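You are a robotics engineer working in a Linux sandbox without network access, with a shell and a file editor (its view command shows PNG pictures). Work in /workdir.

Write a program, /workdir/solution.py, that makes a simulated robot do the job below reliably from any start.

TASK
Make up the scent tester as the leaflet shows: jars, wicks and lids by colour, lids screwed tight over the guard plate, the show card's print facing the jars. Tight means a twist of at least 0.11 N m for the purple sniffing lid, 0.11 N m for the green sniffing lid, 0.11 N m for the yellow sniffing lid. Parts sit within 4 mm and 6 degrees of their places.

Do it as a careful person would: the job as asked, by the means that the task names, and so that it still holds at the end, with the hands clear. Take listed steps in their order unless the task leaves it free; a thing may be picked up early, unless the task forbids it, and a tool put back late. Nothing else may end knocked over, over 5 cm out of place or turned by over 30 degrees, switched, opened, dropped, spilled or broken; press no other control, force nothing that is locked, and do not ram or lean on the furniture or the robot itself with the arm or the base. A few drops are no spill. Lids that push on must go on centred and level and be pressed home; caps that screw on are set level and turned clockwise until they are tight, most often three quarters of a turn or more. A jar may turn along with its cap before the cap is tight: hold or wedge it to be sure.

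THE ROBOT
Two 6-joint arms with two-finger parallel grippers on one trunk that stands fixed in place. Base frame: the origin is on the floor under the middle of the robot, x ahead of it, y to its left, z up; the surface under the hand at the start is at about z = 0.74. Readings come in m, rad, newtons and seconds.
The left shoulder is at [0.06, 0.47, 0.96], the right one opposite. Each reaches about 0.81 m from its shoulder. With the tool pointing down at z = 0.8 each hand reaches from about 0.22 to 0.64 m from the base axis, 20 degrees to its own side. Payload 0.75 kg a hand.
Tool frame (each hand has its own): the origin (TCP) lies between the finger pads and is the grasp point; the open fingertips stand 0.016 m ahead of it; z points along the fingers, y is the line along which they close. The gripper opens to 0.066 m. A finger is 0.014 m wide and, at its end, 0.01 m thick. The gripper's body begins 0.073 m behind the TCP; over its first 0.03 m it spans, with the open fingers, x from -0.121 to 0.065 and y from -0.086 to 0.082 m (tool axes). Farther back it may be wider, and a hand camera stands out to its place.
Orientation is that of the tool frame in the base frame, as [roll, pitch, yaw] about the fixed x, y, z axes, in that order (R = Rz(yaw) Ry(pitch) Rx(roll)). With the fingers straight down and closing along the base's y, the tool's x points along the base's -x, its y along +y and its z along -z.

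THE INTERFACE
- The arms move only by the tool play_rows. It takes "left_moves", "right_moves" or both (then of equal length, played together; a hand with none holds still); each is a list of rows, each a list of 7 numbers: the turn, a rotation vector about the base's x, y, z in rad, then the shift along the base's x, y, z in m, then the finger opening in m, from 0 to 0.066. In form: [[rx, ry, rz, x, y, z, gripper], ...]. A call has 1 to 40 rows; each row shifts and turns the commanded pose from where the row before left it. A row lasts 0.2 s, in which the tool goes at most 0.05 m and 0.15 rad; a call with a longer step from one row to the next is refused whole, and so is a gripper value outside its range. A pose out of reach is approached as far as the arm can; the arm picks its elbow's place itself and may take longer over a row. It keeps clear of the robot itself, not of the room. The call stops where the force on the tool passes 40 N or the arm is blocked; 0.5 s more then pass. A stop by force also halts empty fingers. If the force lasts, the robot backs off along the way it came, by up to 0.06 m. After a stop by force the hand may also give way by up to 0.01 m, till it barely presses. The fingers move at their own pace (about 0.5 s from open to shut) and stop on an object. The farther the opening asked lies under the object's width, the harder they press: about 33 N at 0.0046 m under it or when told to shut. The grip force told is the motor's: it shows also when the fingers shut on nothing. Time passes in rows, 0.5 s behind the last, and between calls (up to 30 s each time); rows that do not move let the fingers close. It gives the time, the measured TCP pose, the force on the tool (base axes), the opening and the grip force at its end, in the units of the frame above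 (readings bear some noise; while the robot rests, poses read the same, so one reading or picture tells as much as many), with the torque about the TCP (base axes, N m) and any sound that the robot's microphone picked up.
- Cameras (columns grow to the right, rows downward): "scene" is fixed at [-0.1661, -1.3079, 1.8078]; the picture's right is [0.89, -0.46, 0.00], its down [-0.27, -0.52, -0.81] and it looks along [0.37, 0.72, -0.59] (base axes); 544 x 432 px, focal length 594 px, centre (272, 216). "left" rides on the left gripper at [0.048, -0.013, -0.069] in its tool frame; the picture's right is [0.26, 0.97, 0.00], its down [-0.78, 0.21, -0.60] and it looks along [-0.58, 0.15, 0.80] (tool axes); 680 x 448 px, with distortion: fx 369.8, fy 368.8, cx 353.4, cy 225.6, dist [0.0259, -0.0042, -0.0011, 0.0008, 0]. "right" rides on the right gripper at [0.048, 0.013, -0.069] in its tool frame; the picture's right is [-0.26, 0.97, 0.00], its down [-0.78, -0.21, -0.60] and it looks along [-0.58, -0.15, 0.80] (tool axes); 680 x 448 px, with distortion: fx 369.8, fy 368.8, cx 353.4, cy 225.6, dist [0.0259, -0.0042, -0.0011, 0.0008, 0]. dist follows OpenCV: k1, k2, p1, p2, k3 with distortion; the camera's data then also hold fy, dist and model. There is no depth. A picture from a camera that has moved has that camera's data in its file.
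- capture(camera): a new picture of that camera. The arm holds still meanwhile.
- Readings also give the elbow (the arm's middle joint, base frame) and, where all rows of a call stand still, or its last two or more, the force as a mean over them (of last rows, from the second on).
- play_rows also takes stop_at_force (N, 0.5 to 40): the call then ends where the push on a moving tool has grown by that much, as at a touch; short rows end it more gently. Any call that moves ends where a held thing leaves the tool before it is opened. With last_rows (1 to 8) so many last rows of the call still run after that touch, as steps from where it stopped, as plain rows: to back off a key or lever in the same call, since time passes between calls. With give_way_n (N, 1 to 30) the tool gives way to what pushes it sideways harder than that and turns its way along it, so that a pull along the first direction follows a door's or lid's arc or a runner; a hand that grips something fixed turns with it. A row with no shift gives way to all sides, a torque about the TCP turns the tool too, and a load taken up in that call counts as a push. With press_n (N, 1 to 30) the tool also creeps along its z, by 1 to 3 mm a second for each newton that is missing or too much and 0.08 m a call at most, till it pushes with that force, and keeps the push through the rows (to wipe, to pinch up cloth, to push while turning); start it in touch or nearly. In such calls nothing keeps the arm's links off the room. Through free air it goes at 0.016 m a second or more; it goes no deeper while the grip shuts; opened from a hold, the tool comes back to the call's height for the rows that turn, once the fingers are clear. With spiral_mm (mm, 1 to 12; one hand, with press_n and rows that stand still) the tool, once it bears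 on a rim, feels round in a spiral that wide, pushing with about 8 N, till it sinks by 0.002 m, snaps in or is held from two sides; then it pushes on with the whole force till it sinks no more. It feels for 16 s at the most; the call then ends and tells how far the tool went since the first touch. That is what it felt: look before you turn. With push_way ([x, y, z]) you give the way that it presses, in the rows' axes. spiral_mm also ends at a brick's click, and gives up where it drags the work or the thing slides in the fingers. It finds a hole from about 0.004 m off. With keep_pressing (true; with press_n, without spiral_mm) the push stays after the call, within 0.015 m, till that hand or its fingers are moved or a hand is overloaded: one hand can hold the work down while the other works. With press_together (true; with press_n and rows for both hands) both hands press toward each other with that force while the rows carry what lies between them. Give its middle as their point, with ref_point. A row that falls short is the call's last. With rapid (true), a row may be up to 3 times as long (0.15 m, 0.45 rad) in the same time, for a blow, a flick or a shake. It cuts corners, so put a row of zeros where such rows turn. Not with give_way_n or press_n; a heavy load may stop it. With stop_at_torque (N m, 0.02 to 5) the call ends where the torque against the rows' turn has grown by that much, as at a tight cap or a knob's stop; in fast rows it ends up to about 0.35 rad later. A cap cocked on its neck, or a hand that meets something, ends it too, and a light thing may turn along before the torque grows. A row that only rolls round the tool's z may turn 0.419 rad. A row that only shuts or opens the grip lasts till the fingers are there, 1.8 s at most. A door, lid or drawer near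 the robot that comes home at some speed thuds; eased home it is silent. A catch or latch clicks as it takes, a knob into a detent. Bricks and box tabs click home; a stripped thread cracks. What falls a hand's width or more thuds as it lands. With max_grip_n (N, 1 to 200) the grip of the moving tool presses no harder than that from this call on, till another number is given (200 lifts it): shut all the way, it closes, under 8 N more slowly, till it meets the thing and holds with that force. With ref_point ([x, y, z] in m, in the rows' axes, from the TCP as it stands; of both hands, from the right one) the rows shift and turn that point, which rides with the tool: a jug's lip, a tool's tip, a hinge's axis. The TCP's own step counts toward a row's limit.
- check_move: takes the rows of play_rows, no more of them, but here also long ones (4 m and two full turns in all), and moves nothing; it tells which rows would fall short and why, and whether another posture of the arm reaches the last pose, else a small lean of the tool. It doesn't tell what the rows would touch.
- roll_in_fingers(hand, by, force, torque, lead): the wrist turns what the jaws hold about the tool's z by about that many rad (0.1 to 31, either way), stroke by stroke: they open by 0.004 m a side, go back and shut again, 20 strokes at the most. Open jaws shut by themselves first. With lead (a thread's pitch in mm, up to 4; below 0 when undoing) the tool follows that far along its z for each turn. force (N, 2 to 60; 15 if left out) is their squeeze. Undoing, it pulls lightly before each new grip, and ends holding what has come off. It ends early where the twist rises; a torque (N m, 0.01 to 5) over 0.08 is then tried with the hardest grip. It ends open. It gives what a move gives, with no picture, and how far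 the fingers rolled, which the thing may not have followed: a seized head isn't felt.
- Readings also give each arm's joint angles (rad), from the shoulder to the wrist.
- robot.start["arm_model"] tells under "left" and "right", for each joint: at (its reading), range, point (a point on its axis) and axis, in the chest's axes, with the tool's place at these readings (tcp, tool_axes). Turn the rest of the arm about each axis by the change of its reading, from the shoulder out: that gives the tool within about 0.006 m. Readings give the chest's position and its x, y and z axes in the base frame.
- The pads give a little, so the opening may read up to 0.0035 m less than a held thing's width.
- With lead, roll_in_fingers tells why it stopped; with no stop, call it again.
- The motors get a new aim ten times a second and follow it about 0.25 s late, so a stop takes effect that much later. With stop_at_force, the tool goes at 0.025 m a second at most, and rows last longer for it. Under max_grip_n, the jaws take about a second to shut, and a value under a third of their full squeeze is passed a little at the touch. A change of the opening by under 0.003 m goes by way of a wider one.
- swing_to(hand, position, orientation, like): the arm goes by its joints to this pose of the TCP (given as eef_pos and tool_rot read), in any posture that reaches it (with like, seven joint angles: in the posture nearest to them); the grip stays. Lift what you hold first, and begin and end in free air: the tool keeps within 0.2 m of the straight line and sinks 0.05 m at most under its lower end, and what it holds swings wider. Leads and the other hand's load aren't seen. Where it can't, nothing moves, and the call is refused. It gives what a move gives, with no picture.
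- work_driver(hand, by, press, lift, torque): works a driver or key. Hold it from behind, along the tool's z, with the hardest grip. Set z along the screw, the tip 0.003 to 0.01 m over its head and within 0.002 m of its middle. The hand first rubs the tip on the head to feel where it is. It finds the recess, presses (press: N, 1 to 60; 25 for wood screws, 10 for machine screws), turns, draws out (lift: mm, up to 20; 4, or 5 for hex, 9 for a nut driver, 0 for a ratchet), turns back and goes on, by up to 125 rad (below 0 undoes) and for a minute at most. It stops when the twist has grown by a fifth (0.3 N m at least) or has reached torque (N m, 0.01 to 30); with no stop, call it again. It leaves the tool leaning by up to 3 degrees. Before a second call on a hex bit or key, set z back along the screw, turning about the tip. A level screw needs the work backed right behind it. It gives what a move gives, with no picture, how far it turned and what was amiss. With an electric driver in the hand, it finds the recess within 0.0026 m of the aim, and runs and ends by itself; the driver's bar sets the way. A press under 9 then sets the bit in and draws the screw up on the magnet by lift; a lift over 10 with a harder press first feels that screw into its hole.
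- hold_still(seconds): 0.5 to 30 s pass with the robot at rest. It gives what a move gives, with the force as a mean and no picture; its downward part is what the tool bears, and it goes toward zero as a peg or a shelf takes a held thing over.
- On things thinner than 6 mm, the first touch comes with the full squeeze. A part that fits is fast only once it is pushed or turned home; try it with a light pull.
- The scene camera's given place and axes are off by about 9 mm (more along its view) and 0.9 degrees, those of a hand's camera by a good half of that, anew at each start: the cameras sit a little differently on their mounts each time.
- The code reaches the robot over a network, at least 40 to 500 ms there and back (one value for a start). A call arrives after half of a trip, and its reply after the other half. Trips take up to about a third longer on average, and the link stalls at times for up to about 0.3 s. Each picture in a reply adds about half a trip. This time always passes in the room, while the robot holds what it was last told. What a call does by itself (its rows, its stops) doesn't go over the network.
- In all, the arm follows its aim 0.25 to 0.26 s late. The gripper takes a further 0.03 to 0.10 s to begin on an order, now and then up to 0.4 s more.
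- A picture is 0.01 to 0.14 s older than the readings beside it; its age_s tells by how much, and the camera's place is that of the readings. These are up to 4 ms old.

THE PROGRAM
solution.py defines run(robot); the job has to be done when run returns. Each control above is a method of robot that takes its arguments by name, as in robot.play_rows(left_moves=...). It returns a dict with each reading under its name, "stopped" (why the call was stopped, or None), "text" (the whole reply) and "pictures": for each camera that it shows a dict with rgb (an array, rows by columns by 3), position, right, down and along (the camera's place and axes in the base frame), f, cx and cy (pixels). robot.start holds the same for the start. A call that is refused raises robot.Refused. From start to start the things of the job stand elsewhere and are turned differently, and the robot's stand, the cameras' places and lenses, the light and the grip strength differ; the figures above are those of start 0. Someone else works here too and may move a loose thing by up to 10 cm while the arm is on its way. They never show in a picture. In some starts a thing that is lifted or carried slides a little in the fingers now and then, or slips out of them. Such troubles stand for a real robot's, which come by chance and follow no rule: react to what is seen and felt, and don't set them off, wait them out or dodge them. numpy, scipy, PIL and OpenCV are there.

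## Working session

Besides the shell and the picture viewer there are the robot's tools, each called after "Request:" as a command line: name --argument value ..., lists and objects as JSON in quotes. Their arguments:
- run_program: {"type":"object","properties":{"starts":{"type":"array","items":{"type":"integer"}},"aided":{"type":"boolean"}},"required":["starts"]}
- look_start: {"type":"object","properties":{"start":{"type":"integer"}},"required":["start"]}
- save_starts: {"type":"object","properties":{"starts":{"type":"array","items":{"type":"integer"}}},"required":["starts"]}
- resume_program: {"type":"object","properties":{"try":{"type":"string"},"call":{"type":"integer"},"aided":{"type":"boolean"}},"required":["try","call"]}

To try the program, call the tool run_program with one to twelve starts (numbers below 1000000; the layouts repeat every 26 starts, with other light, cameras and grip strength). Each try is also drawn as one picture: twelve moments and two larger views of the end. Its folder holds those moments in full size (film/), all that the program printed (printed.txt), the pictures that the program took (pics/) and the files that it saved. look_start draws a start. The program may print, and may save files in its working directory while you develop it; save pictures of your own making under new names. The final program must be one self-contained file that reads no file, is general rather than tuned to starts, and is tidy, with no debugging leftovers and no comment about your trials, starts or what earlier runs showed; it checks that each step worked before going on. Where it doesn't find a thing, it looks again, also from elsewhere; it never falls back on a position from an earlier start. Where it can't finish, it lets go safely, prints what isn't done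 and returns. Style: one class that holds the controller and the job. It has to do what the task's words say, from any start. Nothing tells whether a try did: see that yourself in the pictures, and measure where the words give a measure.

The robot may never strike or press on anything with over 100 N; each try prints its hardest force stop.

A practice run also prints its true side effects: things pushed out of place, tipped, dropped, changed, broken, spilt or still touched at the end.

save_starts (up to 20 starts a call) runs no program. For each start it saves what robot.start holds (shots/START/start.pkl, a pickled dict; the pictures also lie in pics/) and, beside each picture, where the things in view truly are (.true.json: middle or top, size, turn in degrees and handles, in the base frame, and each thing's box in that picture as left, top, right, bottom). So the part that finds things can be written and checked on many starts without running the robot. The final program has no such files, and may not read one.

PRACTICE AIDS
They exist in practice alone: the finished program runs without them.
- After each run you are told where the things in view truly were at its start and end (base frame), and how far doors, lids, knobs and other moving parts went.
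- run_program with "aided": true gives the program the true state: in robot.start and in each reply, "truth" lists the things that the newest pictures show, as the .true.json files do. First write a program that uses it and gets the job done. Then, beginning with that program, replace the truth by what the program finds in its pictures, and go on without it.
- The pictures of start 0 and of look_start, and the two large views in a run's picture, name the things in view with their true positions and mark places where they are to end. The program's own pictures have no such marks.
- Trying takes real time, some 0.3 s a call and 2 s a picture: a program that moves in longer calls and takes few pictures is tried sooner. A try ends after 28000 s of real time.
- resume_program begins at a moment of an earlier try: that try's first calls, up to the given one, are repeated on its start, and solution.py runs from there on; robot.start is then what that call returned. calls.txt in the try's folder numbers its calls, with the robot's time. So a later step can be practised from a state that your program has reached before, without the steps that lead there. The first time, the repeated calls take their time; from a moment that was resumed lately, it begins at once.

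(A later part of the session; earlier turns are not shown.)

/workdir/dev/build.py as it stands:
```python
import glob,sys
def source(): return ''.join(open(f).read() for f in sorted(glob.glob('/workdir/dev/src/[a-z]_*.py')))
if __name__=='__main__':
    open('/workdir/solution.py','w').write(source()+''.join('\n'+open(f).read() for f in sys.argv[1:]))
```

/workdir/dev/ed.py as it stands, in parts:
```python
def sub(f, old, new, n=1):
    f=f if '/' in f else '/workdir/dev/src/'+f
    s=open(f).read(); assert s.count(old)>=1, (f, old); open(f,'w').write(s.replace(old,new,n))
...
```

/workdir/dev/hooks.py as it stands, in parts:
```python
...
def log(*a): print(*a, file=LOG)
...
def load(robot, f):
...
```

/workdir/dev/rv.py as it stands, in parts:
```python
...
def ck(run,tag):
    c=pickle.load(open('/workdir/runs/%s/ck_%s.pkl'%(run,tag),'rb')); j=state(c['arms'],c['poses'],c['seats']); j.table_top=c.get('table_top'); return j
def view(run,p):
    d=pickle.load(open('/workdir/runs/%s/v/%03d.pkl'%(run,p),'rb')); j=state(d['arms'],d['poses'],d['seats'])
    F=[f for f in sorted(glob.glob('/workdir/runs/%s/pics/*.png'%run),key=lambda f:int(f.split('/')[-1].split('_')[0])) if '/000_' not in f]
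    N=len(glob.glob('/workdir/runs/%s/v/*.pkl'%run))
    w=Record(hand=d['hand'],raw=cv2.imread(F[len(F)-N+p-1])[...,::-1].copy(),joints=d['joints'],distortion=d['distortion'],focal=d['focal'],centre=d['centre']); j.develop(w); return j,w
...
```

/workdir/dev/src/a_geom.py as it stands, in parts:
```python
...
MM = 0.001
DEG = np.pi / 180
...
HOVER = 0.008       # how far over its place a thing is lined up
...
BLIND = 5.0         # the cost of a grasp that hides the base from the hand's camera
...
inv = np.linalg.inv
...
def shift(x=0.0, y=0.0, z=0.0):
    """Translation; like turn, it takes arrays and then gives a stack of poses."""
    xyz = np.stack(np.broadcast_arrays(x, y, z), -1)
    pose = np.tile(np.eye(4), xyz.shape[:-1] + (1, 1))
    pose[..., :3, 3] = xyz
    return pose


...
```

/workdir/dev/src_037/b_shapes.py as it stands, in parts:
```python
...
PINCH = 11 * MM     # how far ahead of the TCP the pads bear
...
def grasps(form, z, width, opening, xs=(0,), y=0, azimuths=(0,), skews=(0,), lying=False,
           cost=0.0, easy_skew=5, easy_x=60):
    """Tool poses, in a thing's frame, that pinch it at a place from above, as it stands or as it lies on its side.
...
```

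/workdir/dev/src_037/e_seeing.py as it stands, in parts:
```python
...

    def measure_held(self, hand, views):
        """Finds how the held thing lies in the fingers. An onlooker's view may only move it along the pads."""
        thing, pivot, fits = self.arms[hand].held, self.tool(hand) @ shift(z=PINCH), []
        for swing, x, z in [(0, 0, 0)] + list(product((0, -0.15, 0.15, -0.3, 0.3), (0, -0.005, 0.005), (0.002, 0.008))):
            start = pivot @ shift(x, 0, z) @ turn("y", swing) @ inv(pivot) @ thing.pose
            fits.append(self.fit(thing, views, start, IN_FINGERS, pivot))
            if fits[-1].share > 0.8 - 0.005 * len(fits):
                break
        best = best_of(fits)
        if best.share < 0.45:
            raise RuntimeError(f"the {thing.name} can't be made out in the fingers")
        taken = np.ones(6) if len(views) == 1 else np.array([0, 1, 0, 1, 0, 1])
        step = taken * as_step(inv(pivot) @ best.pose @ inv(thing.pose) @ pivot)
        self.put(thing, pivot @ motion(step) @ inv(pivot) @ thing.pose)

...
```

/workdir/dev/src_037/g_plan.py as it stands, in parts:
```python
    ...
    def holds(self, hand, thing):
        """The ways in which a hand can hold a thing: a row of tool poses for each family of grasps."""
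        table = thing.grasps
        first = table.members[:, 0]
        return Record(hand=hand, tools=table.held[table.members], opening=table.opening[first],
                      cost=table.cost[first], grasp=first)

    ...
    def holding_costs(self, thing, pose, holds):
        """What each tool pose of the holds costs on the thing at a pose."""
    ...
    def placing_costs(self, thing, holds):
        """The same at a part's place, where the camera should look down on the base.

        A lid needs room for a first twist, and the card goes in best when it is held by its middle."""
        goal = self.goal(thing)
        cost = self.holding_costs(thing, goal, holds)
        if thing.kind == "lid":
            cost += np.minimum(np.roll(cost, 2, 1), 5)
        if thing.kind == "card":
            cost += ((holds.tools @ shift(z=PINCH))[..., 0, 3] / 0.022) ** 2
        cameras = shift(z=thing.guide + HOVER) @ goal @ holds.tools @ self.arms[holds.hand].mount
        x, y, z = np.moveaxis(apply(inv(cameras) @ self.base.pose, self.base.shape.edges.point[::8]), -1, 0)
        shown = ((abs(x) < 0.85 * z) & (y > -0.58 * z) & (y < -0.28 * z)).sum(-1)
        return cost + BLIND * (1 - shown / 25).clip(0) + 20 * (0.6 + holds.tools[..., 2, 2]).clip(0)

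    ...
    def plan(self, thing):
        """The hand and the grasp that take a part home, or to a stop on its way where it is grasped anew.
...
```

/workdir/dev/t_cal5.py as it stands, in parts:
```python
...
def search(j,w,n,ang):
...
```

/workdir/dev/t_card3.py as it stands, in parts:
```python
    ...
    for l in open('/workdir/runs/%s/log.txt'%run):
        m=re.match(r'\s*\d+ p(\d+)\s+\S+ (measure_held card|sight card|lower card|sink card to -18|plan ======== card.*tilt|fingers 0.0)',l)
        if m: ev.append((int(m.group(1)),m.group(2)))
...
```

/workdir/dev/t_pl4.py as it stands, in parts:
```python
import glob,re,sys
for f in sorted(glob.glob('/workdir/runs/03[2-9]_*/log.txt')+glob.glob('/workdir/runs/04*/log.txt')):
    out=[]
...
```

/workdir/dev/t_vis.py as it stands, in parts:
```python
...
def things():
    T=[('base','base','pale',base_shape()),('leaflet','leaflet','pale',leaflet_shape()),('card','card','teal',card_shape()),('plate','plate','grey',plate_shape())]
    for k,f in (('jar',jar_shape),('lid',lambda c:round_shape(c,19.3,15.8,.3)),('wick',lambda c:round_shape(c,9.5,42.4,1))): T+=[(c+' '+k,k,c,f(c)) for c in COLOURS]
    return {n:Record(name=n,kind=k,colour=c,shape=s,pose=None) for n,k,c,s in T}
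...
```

```bash
cd /workdir/dev; cat > t_pl5.py <<'E'
from rv import *
import re
for f in sorted(glob.glob('/workdir/runs/03[4-9]_*/log.txt')+glob.glob('/workdir/runs/04*/log.txt')):
    L=open(f).read().split('\n'); run=f.split('/')[-2]
    for i,l in enumerate(L):
        if re.search(r'plan ======== plate .* w 8',l):
            k=next(k for k in range(i,len(L)) if 'fingers 0.0' in L[k] or L[k].startswith('!!'))
            if L[k].startswith('!!'): continue
            m=next(x for x in L[k:] if 'measure_held' in x); p=int(m.split()[1][1:])
            d=pickle.load(open('/workdir/runs/%s/v/%03d.pkl'%(run,p),'rb')); a=[a for a in d['arms'].values() if a['held']][0]
            pin=(inv(a['grip'])@shift(z=PINCH)); 
            d0=pickle.load(open('/workdir/runs/%s/v/%03d.pkl'%(run,p-1),'rb')); T=d0['camera']@inv(a['mount']); sk=np.arcsin(T[2,1])/DEG
            sq=lambda s: re.sub(r'\s+',' ',s)
            sl=[x for x in L[i:k] if 'slide' in x][-1]
            print(run,sq(l.split('tilt')[1])[:4],'skew %3.0f'%sk,'pin',(pin[:3,3]/MM).round(),'| settle',sq(L[k-1].split('t[')[1]),sl.split(']')[-1],'|',sq(L[k].split('->')[1]),'|',sq(m.split('plate')[1].split(' r[')[1]))
E
python3 t_pl5.py
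```

```text
034_start134  23  skew  10 pin [ 66.00  20.00  11.00] | settle  0.4 -0.8 -0.5]  Fz 3 |  7.5 30.1N |  -1.7 -0.1 1.6] t[ -0.5 0.9 -0.5]
034_start135  7 w skew -15 pin [-66.00  20.00  11.00] | settle  0.7 0.7 -1.6]  Fz 3 |  7.7 20.1N |  1.3 -0.2 -0.3] t[ -0.8 -0.7 0.9]
034_start136  15  skew  20 pin [ 66.00  20.00  12.00] | settle  0.3 -0.6 -1.2]  Fz 3 |  7.9 32.6N |  -2.1 -0.4 1.1] t[ -0.5 0.6 1.7]
034_start137  7 w skew  20 pin [ 66.00  20.00  11.00] | settle  0.9 -0.7 -0.7]  Fz 3 |  7.5 32.8N |  -2.5 -0.1 0.3] t[ -1.5 0.6 0.6]
034_start139  23  skew  20 pin [ 66.00  20.00  12.00] | settle  -1.2 0.2 -3.0]  Fz 5 |  8.9 22.8N |  4.5 -0.3 -0.5] t[ 1.9 0.4 4.4]
034_start147  -22 skew -20 pin [ 66.00  20.00  12.00] | settle  -0.5 1.3 -2.5]  Fz 5 |  7.5 32.8N |  -0.1 0.0 -0.2] t[ -1.2 -0.0 1.5]
034_start149  23  skew -21 pin [  0.00  20.00  12.00] | settle  -0.7 -1.0 -2.3]  Fz 6 |  8.0 24.5N |  1.6 0.4 -1.3] t[ 1.3 -0.8 0.3]
034_start151  23  skew -19 pin [  0.00  20.00  12.00] | settle  -1.1 -0.7 -2.4]  Fz 5 |  7.7 29.0N |  0.9 0.0 -1.1] t[ 0.7 -0.7 1.4]
034_start154  15  skew  -5 pin [  0.00  20.00  10.00] | settle  -0.1 0.6 -0.7]  Fz 3 |  7.7 24.8N |  -1.2 0.1 -0.5] t[ 0.3 -0.5 0.1]
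035_start208  7 w skew -19 pin [ -0.00  20.00  11.00] | settle  -1.0 0.1 -2.1]  Fz 3 |  7.7 33.4N |  0.0 0.1 0.5] t[ 0.1 -0.6 1.8]
035_start210  15  skew  20 pin [ 66.00  20.00  12.00] | settle  -0.4 1.2 -3.3]  Fz 4 |  7.7 21.1N |  2.4 0.0 -0.4] t[ 2.0 1.0 2.8]
035_start211  7 w skew -20 pin [-66.00  20.00  11.00] | settle  -0.6 -0.8 -1.7]  Fz 4 |  7.4 32.0N |  0.8 6.4 -1.6] t[ 2.5 0.3 1.2]
035_start212  23  skew  10 pin [ 66.00  20.00  11.00] | settle  -1.2 0.4 -1.7]  Fz 4 |  7.5 32.9N |  -0.9 0.2 0.5] t[ 0.8 0.9 0.4]
035_start213  7 w skew -15 pin [-66.00  20.00  11.00] | settle  1.0 0.0 -1.3]  Fz 4 |  7.7 31.0N |  1.6 -0.2 0.1] t[ -0.2 -0.3 1.1]
035_start216  15  skew -15 pin [-66.00  20.00  11.00] | settle  0.8 -0.2 -1.1]  Fz 3 |  7.6 28.1N |  2.2 0.1 -0.8] t[ 0.1 -0.9 0.0]
035_start218  15  skew -15 pin [-66.00  20.00  11.00] | settle  0.3 0.7 -1.0]  Fz 4 |  7.5 33.2N |  2.8 -0.1 -1.7] t[ 0.3 -0.6 -0.3]
035_start220  30  skew   5 pin [ 66.00  20.00  11.00] | settle  -0.0 0.8 -1.6]  Fz 4 |  7.8 27.9N |  -0.1 0.7 -0.6] t[ 1.4 1.0 1.4]
035_start225  -22 skew -15 pin [ 66.00  20.00  12.00] | settle  -0.0 -0.5 -3.4]  Fz 6 |  7.5 25.5N |  -0.5 -0.2 0.5] t[ 0.1 -0.6 2.4]
035_start230  38  skew -10 pin [-66.00  20.00  12.00] | settle  0.2 -0.1 0.2]  Fz 5 |  7.5 25.8N |  1.5 0.1 -1.5] t[ -0.7 -0.1 -1.9]
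036_start240  15  skew  20 pin [ 66.00  20.00  12.00] | settle  0.3 -0.0 -1.8]  Fz 3 |  7.8 28.9N |  -0.9 5.0 0.8] t[ 1.9 0.1 1.0]
036_start241  7 w skew  20 pin [ 66.00  20.00  11.00] | settle  -1.4 1.7 -2.3]  Fz 3 |  7.4 33.8N |  0.3 0.9 -0.3] t[ 1.8 0.7 2.7]
036_start243  23  skew  20 pin [ 66.00  20.00  12.00] | settle  0.6 0.1 -1.9]  Fz 3 |  7.7 27.1N |  -1.0 2.2 0.8] t[ 1.6 0.4 1.3]
036_start247  15  skew -20 pin [-66.00  20.00  12.00] | settle  -0.4 0.6 -1.9]  Fz 5 |  7.5 25.5N |  1.4 5.1 -1.0] t[ 1.5 -0.2 0.7]
036_start248  7 w skew -15 pin [-66.00  20.00  11.00] | settle  0.5 -0.4 -1.3]  Fz 4 |  7.5 33.2N |  2.6 0.1 -0.7] t[ 0.2 -1.1 0.7]
036_start250  7 w skew -15 pin [-66.00  20.00  11.00] | settle  0.8 0.2 -1.8]  Fz 4 |  7.2 33.0N |  1.9 0.1 -1.4] t[ 0.2 -0.1 0.2]
036_start252  15  skew  -9 pin [-66.00  20.00  11.00] | settle  0.9 0.5 -0.0]  Fz 4 |  7.6 28.9N |  0.3 0.2 -0.3] t[ -0.4 -1.1 -0.4]
036_start253  -15 skew  20 pin [ -0.00  20.00  12.00] | settle  -0.5 -0.9 -3.4]  Fz 4 |  7.6 29.9N |  -0.1 0.4 -0.3] t[ -1.6 -0.0 2.6]
036_start254  -7  skew  20 pin [  0.00  20.00  11.00] | settle  -1.2 -0.6 -3.7]  Fz 4 |  7.5 33.0N |  -0.4 -0.1 0.3] t[ -0.4 0.3 2.0]
036_start255  7 w skew -20 pin [-66.00  20.00  11.00] | settle  -0.4 -1.2 -2.2]  Fz 3 |  7.4 32.8N |  0.9 5.1 -1.5] t[ 2.4 -0.6 2.0]
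036_start257  38  skew -20 pin [  0.00  20.00  13.00] | settle  -0.5 -0.1 -1.9]  Fz 5 |  7.7 22.3N |  0.9 0.6 -0.6] t[ 0.6 -0.7 0.1]
037_start263  7 w skew -20 pin [-66.00  20.00  11.00] | settle  -0.7 0.2 -3.3]  Fz 6 |  7.5 32.7N |  -0.7 0.1 -1.0] t[ 0.4 -0.7 2.9]
037_start265  7 w skew -15 pin [-66.00  20.00  11.00] | settle  -0.9 -0.8 -1.8]  Fz 2 |  7.6 22.7N |  0.5 0.1 -0.4] t[ 0.7 -0.3 0.2]
037_start266  15  skew  20 pin [ 66.00  20.00  12.00] | settle  0.4 0.5 -1.9]  Fz 4 |  7.7 22.3N |  0.2 -0.0 0.1] t[ 0.5 0.8 1.5]
037_start269  30  skew  15 pin [ 66.00  20.00  12.00] | settle  0.6 -0.4 -0.6]  Fz 3 |  7.5 32.9N |  -2.2 0.8 1.9] t[ 0.6 -0.2 -1.0]
037_start272  30  skew   6 pin [ 66.00  20.00  11.00] | settle  -0.5 -0.6 -0.9]  Fz 2 |  7.6 31.8N |  2.0 0.2 -0.8] t[ 0.6 0.5 0.7]
037_start274  7 w skew -15 pin [-66.00  20.00  11.00] | settle  0.5 -0.4 -0.7]  Fz 3 |  7.9 32.8N |  0.0 0.1 -0.4] t[ 0.4 -1.0 0.6]
037_start276  7 w skew -15 pin [-66.00  20.00  11.00] | settle  0.6 0.0 -0.9]  Fz 3 |  7.3 32.9N |  3.1 -0.3 -0.8] t[ -0.0 -0.5 0.1]
037_start277  -22 skew -20 pin [ 66.00  20.00  12.00] | settle  -1.5 0.2 -3.4]  Fz 6 |  7.4 33.2N |  -0.3 -0.3 -0.2] t[ -1.0 -0.7 1.8]
037_start279  -15 skew  20 pin [ -0.00  20.00  12.00] | settle  -0.5 0.1 -2.8]  Fz 4 |  7.8 26.5N |  0.7 0.4 -0.3] t[ -0.7 -0.2 3.8]
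```

```bash
cd /workdir/dev; python3 - <<'E'
from ed import sub
sub('g_plan.py','''        A lid needs room for a first twist, and the card goes in best when it is held by its middle."""
        goal = self.goal(thing)
        cost = self.holding_costs(thing, goal, holds)
        if thing.kind == "lid":
''','''        The plate is not to be seen edge-on, a lid needs room for a first twist,
        and the card goes in best when it is held by its middle."""
        goal, cameras = self.goal(thing), holds.tools @ self.arms[holds.hand].mount
        cost = self.holding_costs(thing, goal, holds)
        if thing.kind == "plate":
            cost += BLIND * (0.043 - cameras[..., 2, 3]).clip(0) / 0.01
        if thing.kind == "lid":
''')
sub('g_plan.py','''        cameras = shift(z=thing.guide + HOVER) @ goal @ holds.tools @ self.arms[holds.hand].mount
''','''        cameras = shift(z=thing.guide + HOVER) @ goal @ cameras
''')
E
cat t_plan.py | head -50; cat > t_x.py <<'E'
from rv import *
j=ck('037_start264','0201'); pl=j.things['plate']
for t in j.things.values(): t.tried=[]; t.misses=0
p=j.plan(pl); print(p.cost,p.hand,p.stop is None,p.taker,pl.grasps.width[p.grasp],np.arcsin(-pl.grasps.held[p.grasp][2,0])/DEG)
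h=j.holds('left',pl); print(sorted(set(zip((np.arcsin(-h.tools[:,0,2,0])/DEG).round().tolist(),((h.tools@j.arms['left'].mount)[:,0,2,3]/MM).round().tolist()))))
E
python3 t_x.py
```

```text
import build,time,sys,pickle
from lay import layout
exec(build.source())
np.set_printoptions(linewidth=200,formatter={'float':lambda v:'%6.2f'%v})
TN={'base':'tester base','card':'teal show card','plate':'guard plate',**{c+' jar':c+' scent jar' for c in COLOURS},**{c+' wick':c+' scent wick' for c in COLOURS},**{c+' lid':c+' sniffing lid' for c in COLOURS}}
def tpose(t): return shift(*t['centre'][:2],TABLE+(.006 if 'card' in t['name'] else 0))@turn('z',t['yaw']*DEG)
def scene(s):
    j=ScentTester(Record(start=pickle.load(open('/workdir/shots/0/start.pkl','rb')))); T=layout(s)
    for n,t in TN.items(): j.things[n].pose=tpose(T[t])
    j.things['holder'].pose=j.things['card'].pose@shift(z=-.006)
    P=np.vstack([apply(t.pose,t.shape.corners) for t in j.others(None)]); pl=apply(j.things['plate'].pose,j.things['plate'].shape.corners); B=j.things['base'].pose
    mid=P[abs(P[:,1]-(B[1,3]-.06))<.21]
    j.things['leaflet'].pose=shift(max(.68,mid[:,0].max()+.015),B[1,3]-.06,TABLE)@turn('z',-np.pi/2)
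    j.things['left neighbour'].pose=shift(.55,P[:,1].max()+.05,TABLE); j.things['right neighbour'].pose=shift(.55,P[:,1].min()-.05,TABLE)@np.diag([1,-1,1,1.])
    for h in HANDS: j.arms[h].joints=j.joints_for(h,shift(0.25, 0.42 * SIDE[h], 1.02) @ pointing_down(0, 0))
    x0={5:.42,8:.37}.get(s,.32); j.table_top=np.stack(grid((x0,.75),(P[:,1].min()-.03,P[:,1].max()+.03)),-1); j.unsurveyed=False
    return j
def tilt(T): return round(np.arcsin(-T[2,0])/DEG)
if __name__=='__main__':
  for s in (range(26) if len(sys.argv)<2 else map(int,sys.argv[1:])):
    j=scene(s); out=[]; t0=time.time()
    for th in j.parts:
        n=th.name; txt=n[0]+n.split()[-1][0]+':'
        for k in range(3):
            p=j.plan(th)
            if np.isinf(p.cost): txt+='FAIL'; break
            txt+='%s%d%s%s'%(p.hand[0].upper(),tilt(th.grasps.held[p.grasp]),'n' if th.grasps.width[p.grasp]<.035 and th.kind!='wick' and th.kind!='card' else '','' if th.grasps.square[p.grasp] else 's')
            if p.taker is not None: txt+='~%d(%.0f)'%(tilt(th.grasps.held[p.taker]),p.cost); break
            if p.stop is None: txt+='(%.0f)'%p.cost; break
            txt+='>'; th.pose=p.stop
        th.pose=j.base.pose@th.home
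        if th.kind=='lid':
            try: h,S=j.plan_stroke(th); txt+='@%s%d/%d'%(h[0].upper(),tilt(S[0]),len(S))
            except RuntimeError: txt+='@FAIL'
        out.append(txt)
    print(s,' '.join(out[:7] if 0 else out),'%.0fs'%(time.time()-t0),flush=True)
7.257520341589788 left False None 0.0085 22.500000000000007
[(-30.0, 105.0), (-22.0, 102.0), (-22.0, 103.0), (-15.0, 99.0), (-7.0, 94.0), (0.0, 87.0), (7.0, 80.0), (15.0, 71.0), (15.0, 72.0), (23.0, 62.0), (30.0, 51.0), (30.0, 52.0), (38.0, 40.0), (38.0, 41.0), (45.0, 29.0), (52.0, 17.0), (57.0, 9.0), (57.0, 10.0)]
```

```bash
cd /workdir/dev; sed -i 's/(0.043 - cameras/(0.04 - cameras/' src/g_plan.py; python3 t_plan.py $(seq 0 12) > /tmp/a0 & python3 t_plan.py $(seq 13 25) > /tmp/a1; wait; cat /tmp/a0 /tmp/a1 | awk '{print $1,$2,$3,$4,$8,$12}'; grep -c FAIL /tmp/a0 /tmp/a1; ./lg.sh 037_start271 128 160 fingers; ./lg.sh 037_start265 278 300 fingers
```

```text
0 pj:L38(4) gj:R30(3) yj:L7>R0(1) pp:R7ns>R7(1) cc:R7(1)
1 pj:L15(2) gj:L0(1) yj:L7(1) pp:L30(3) cc:R38(3)
2 pj:L0(1) gj:L0(1) yj:L23(2) pp:L15ns>L7(1) cc:R45(4)
3 pj:L30(3) gj:L23(3) yj:L23(2) pp:R15ns>R0(1) cc:R0s(2)
4 pj:L30n(5) gj:L23(2) yj:L38(4) pp:R15ns>R7(1) cc:R57s~15(22)
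5 pj:L52n(9) gj:R45(4) yj:L30(3) pp:R15ns>R7(1) cc:R15s(7)
6 pj:L23(2) gj:R23(2) yj:L7>R0(1) pp:L15ns>R7(1) cc:R15(1)
7 pj:L30(3) gj:L15(2) yj:L0(1) pp:L7ns>L15(1) cc:R7(1)
8 pj:L38(5) gj:L23(2) yj:L7>R23(2) pp:R15ns>R0(1) cc:R38s(5)
9 pj:L38(4) gj:R15(2) yj:L7>R7(1) pp:L30ns>R0(1) cc:R15s(3)
10 pj:L30(3) gj:L15(2) yj:L15(2) pp:R15ns>R7(1) cc:R-7(1)
11 pj:L30(3) gj:L23(2) yj:L7>R15(2) pp:R30(4) cc:R30(2)
12 pj:L23(2) gj:L23(2) yj:L7>R0(1) pp:L30ns>R7(1) cc:R30(2)
13 pj:L23(3) gj:L15(2) yj:L30(4) pp:R15ns>R7(1) cc:R30(2)
14 pj:R30n(4) gj:R7(1) yj:L15>R7(1) pp:R7ns>R7(1) cc:R0s(1)
15 pj:L7(2) gj:L0(1) yj:L0(1) pp:L23(2) cc:R30(2)
16 pj:L15>R23(2) gj:R23(2) yj:L15(2) pp:R7ns>R0(1) cc:R0(1)
17 pj:L45n(7) gj:L23(3) yj:L0>R15(2) pp:L-30ns>R23(2) cc:R-30~45(10)
18 pj:L23>R0(1) gj:R7(2) yj:L23(3) pp:R15ns>R0(1) cc:R0(1)
19 pj:R7(1) gj:L15(2) yj:L7(2) pp:R-15ns>R0(1) cc:R0(1)
20 pj:L23(2) gj:L30n(4) yj:L15>R0(1) pp:R-7ns>R0(1) cc:R15(1)
21 pj:L15(2) gj:L15(2) yj:L30(4) pp:R0ns>R7(1) cc:R38(3)
22 pj:L45(4) gj:R7(2) yj:R15(2) pp:R38ns>R7(1) cc:R0(1)
23 pj:L7(1) gj:L15(2) yj:L30n(4) pp:R38ns>R0(1) cc:R15(1)
24 pj:L38(4) gj:R23(2) yj:L7>R0(1) pp:R15ns>R7(1) cc:R15(1)
25 pj:L45n(8) gj:L30(3) yj:L30>R7(1) pp:R30(3) cc:R-30s~45(12)
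/tmp/a0:0
/tmp/a1:0
128 p43 sight yellow jar share 0.93 met 117 n1 r[0.1 0 0] t[-0.1 -0.1 0]
129 p43 slide r[0.2 0.2 -0.1] t[-0.7 0.6 0.8] Fz 3
129 p43 settle r[0.2 0.2 -0.1] t[-0.7 0.7 -0.2]
131 p43 slide r[-0.1 -0.1 0.1] t[-1.1 1.0 -1.1] Fz -4
132 p44 measure_held yellow jar share 0.97 met 102 n1 r[-0.4 -0.3 -0.2] t[-0.6 -0.4 0.3]
132 p44 advance CK yellow jar done False cpu 60
132 p44 plan ======== yellow jar right cost 1.0 direct held
133 p44 travel right r[0.1 0.1 0.1] t[1.3 -0.4 1.7] q[0.77 0.63 1.45 -0.16 0.84 0.51]
134 p45 sight base share 0.80 met 32 n1 r[0.3 0 0] t[1.1 -0.6 -1.3]
134 p45 measure_held yellow jar share 0.96 met 102 n2 r[0.4 -0.1 0.4] t[-0.2 -0.2 0.2]
136 p45 settle r[0 0.2 0.1] t[0.4 -0.1 0.2]
137 p46 sight base share 0.77 met 23 n1 r[-0.1 0 0.1] t[-1.0 0.5 1.4]
137 p46 measure_held yellow jar share 0.93 met 98 n2 r[-0.5 0.2 -0.2] t[0.3 0.2 -0.2]
137 p46 settle r[-0.5 -0.2 -0.1] t[0.2 0.2 1.6]
138 p46 slide r[-0.2 0 0.1] t[0.2 -0.9 -0.7] Fz 2
138 p46 sink yellow jar to -6 True n=0 (-0.2 1.1 -5.3)
139 p46 slide r[0 0.1 0] t[-0.2 -0.2 -0.7] Fz 3
139 p46 sink yellow jar to -10 True n=0 (0.3 0.2 -9.3)
140 p46 slide r[0 0.2 -0.2] t[-0.7 -0.6 -8.2] Fz 15
143 p46 sink yellow jar to -18 False n=3 (0.9 0.6 -10.0) (0.7 1.3 -10.1) (0.8 1.3 -10.1) (0.8 1.2 -10.1)
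143 p46 lower yellow jar False 6.2
144 p46 slide r[0.1 -0.2 0.1] t[-0.5 -0.4 2.4] Fz -5
!! 144 advance the yellow jar won't go into its place [base 0.77/30][yellow jar 0.93/105]
145 p46 slide r[-0.1 -0.2 -0.1] t[0.6 0.4 -0.2] Fz -6
145 p46 recover ok
145 p46 plan ======== yellow jar right cost 2.0 direct held
146 p46 travel right r[-0.4 0.2 -0.3] t[-2.3 -1.6 -3.4] q[0.77 0.62 1.44 -0.15 0.84 0.48]
147 p47 sight base share 0.72 met 31 n5 r[0.1 0 -0.6] t[0.9 -0.5 -1.1]
147 p47 measure_held yellow jar share 0.97 met 106 n7 r[0.6 1.1 0.2] t[1.1 -0.2 5.5]
150 p47 settle r[0.2 -0.1 -0.2] t[-0.4 0.5 -0.4]
151 p48 sight base share 0.76 met 19 n1 r[-0.1 0 0.6] t[-0.9 0.8 1.1]
151 p48 measure_held yellow jar share 0.93 met 100 n2 r[-0.5 0.3 -0.1] t[0.3 0.2 -0.2]
152 p48 settle r[0 -0.2 0.1] t[0.4 0.8 0.5]
153 p48 slide r[-0.2 0.3 0] t[-0.5 -0.9 -2.9] Fz 10
154 p48 sink yellow jar to -6 True n=1 (0.7 1.1 -3.1) (-0.8 -0.5 -7.7)
155 p48 slide r[-0.1 0.3 -0.1] t[0 0.2 -1.2] Fz 3
155 p48 sink yellow jar to -10 True n=0 (0.3 -0.1 -8.8)
156 p48 slide r[-0.1 0.2 0.1] t[-0.3 0 -2.4] Fz 7
156 p48 sink yellow jar to -18 True n=0 (0.4 0.1 -15.9)
156 p48 lower yellow jar True 0.4
278 p80 sight base share 1.00 met 44 n1 r[0 0.1 0.1] t[-0.2 1.2 -0.2]
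278 p80 measure_held purple lid share 1.00 met 41 n2 r[0 0 0.1] t[0.2 0 -0.1]
280 p80 settle r[0.1 -0.2 -0.3] t[0.2 0.2 0]
281 p81 sight base share 1.00 met 27 n1 r[0 0 -0.2] t[-0.2 -0.4 0.1]
281 p81 measure_held purple lid share 1.00 met 43 n2 r[0 0.1 0.1] t[0 0 -0.1]
284 p81 settle r[0.4 -0.2 0] t[-0.3 0.2 1.3]
285 p81 slide r[-0.4 0.5 -0.3] t[-0.3 -1.0 -4.2] Fz -0
288 p81 sink purple lid to -4 False n=3 (0.5 1.2 0.8) (0.7 -1.4 0.5) (-0.9 1.4 0.6) (3.9 -3.3 0.3)
288 p81 lower purple lid False 7.1
289 p81 slide r[0 0.2 -0.2] t[-0.5 -0.8 -4.3] Fz -4
!! 289 advance the purple lid won't go into its place [base 1.00/27][purple lid 1.00/39]
290 p81 slide r[-0.1 0.1 0] t[0.1 0 -2.2] Fz -4
290 p81 recover ok
290 p81 plan ======== purple lid right cost 2.1 direct held
291 p81 travel right r[0.1 -0.1 0.1] t[-1.0 2.1 2.9] q[0.64 1.00 0.67 0.05 1.20 -0.44]
292 p82 sight base share 0.98 met 42 n1 r[0 0 0.2] t[0 0.1 -0.1]
292 p82 measure_held purple lid share 1.00 met 44 n2 r[0.2 0.9 0.1] t[0 0 0]
298 p82 settle r[-0.1 -0.3 0.1] t[-0.3 -0.5 1.1]
299 p83 sight base share 1.00 met 26 n1 r[0 0 -0.1] t[0.3 0.1 0.1]
299 p83 measure_held purple lid share 1.00 met 43 n2 r[-0.1 0 0] t[0 0 0]
299 p83 settle r[-0.1 -0.4 -0.1] t[0 -0.6 1.2]
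300 p83 slide r[-0.3 0.2 0.2] t[-1.6 -0.6 -3.4] Fz 9
```

```bash
cd /workdir/dev; awk 'length>120 {print FILENAME": "FNR}' src/*.py; python3 build.py hooks.py; python3 -c "import ast;ast.parse(open('/workdir/solution.py').read())"
```

```text
(no output)
```

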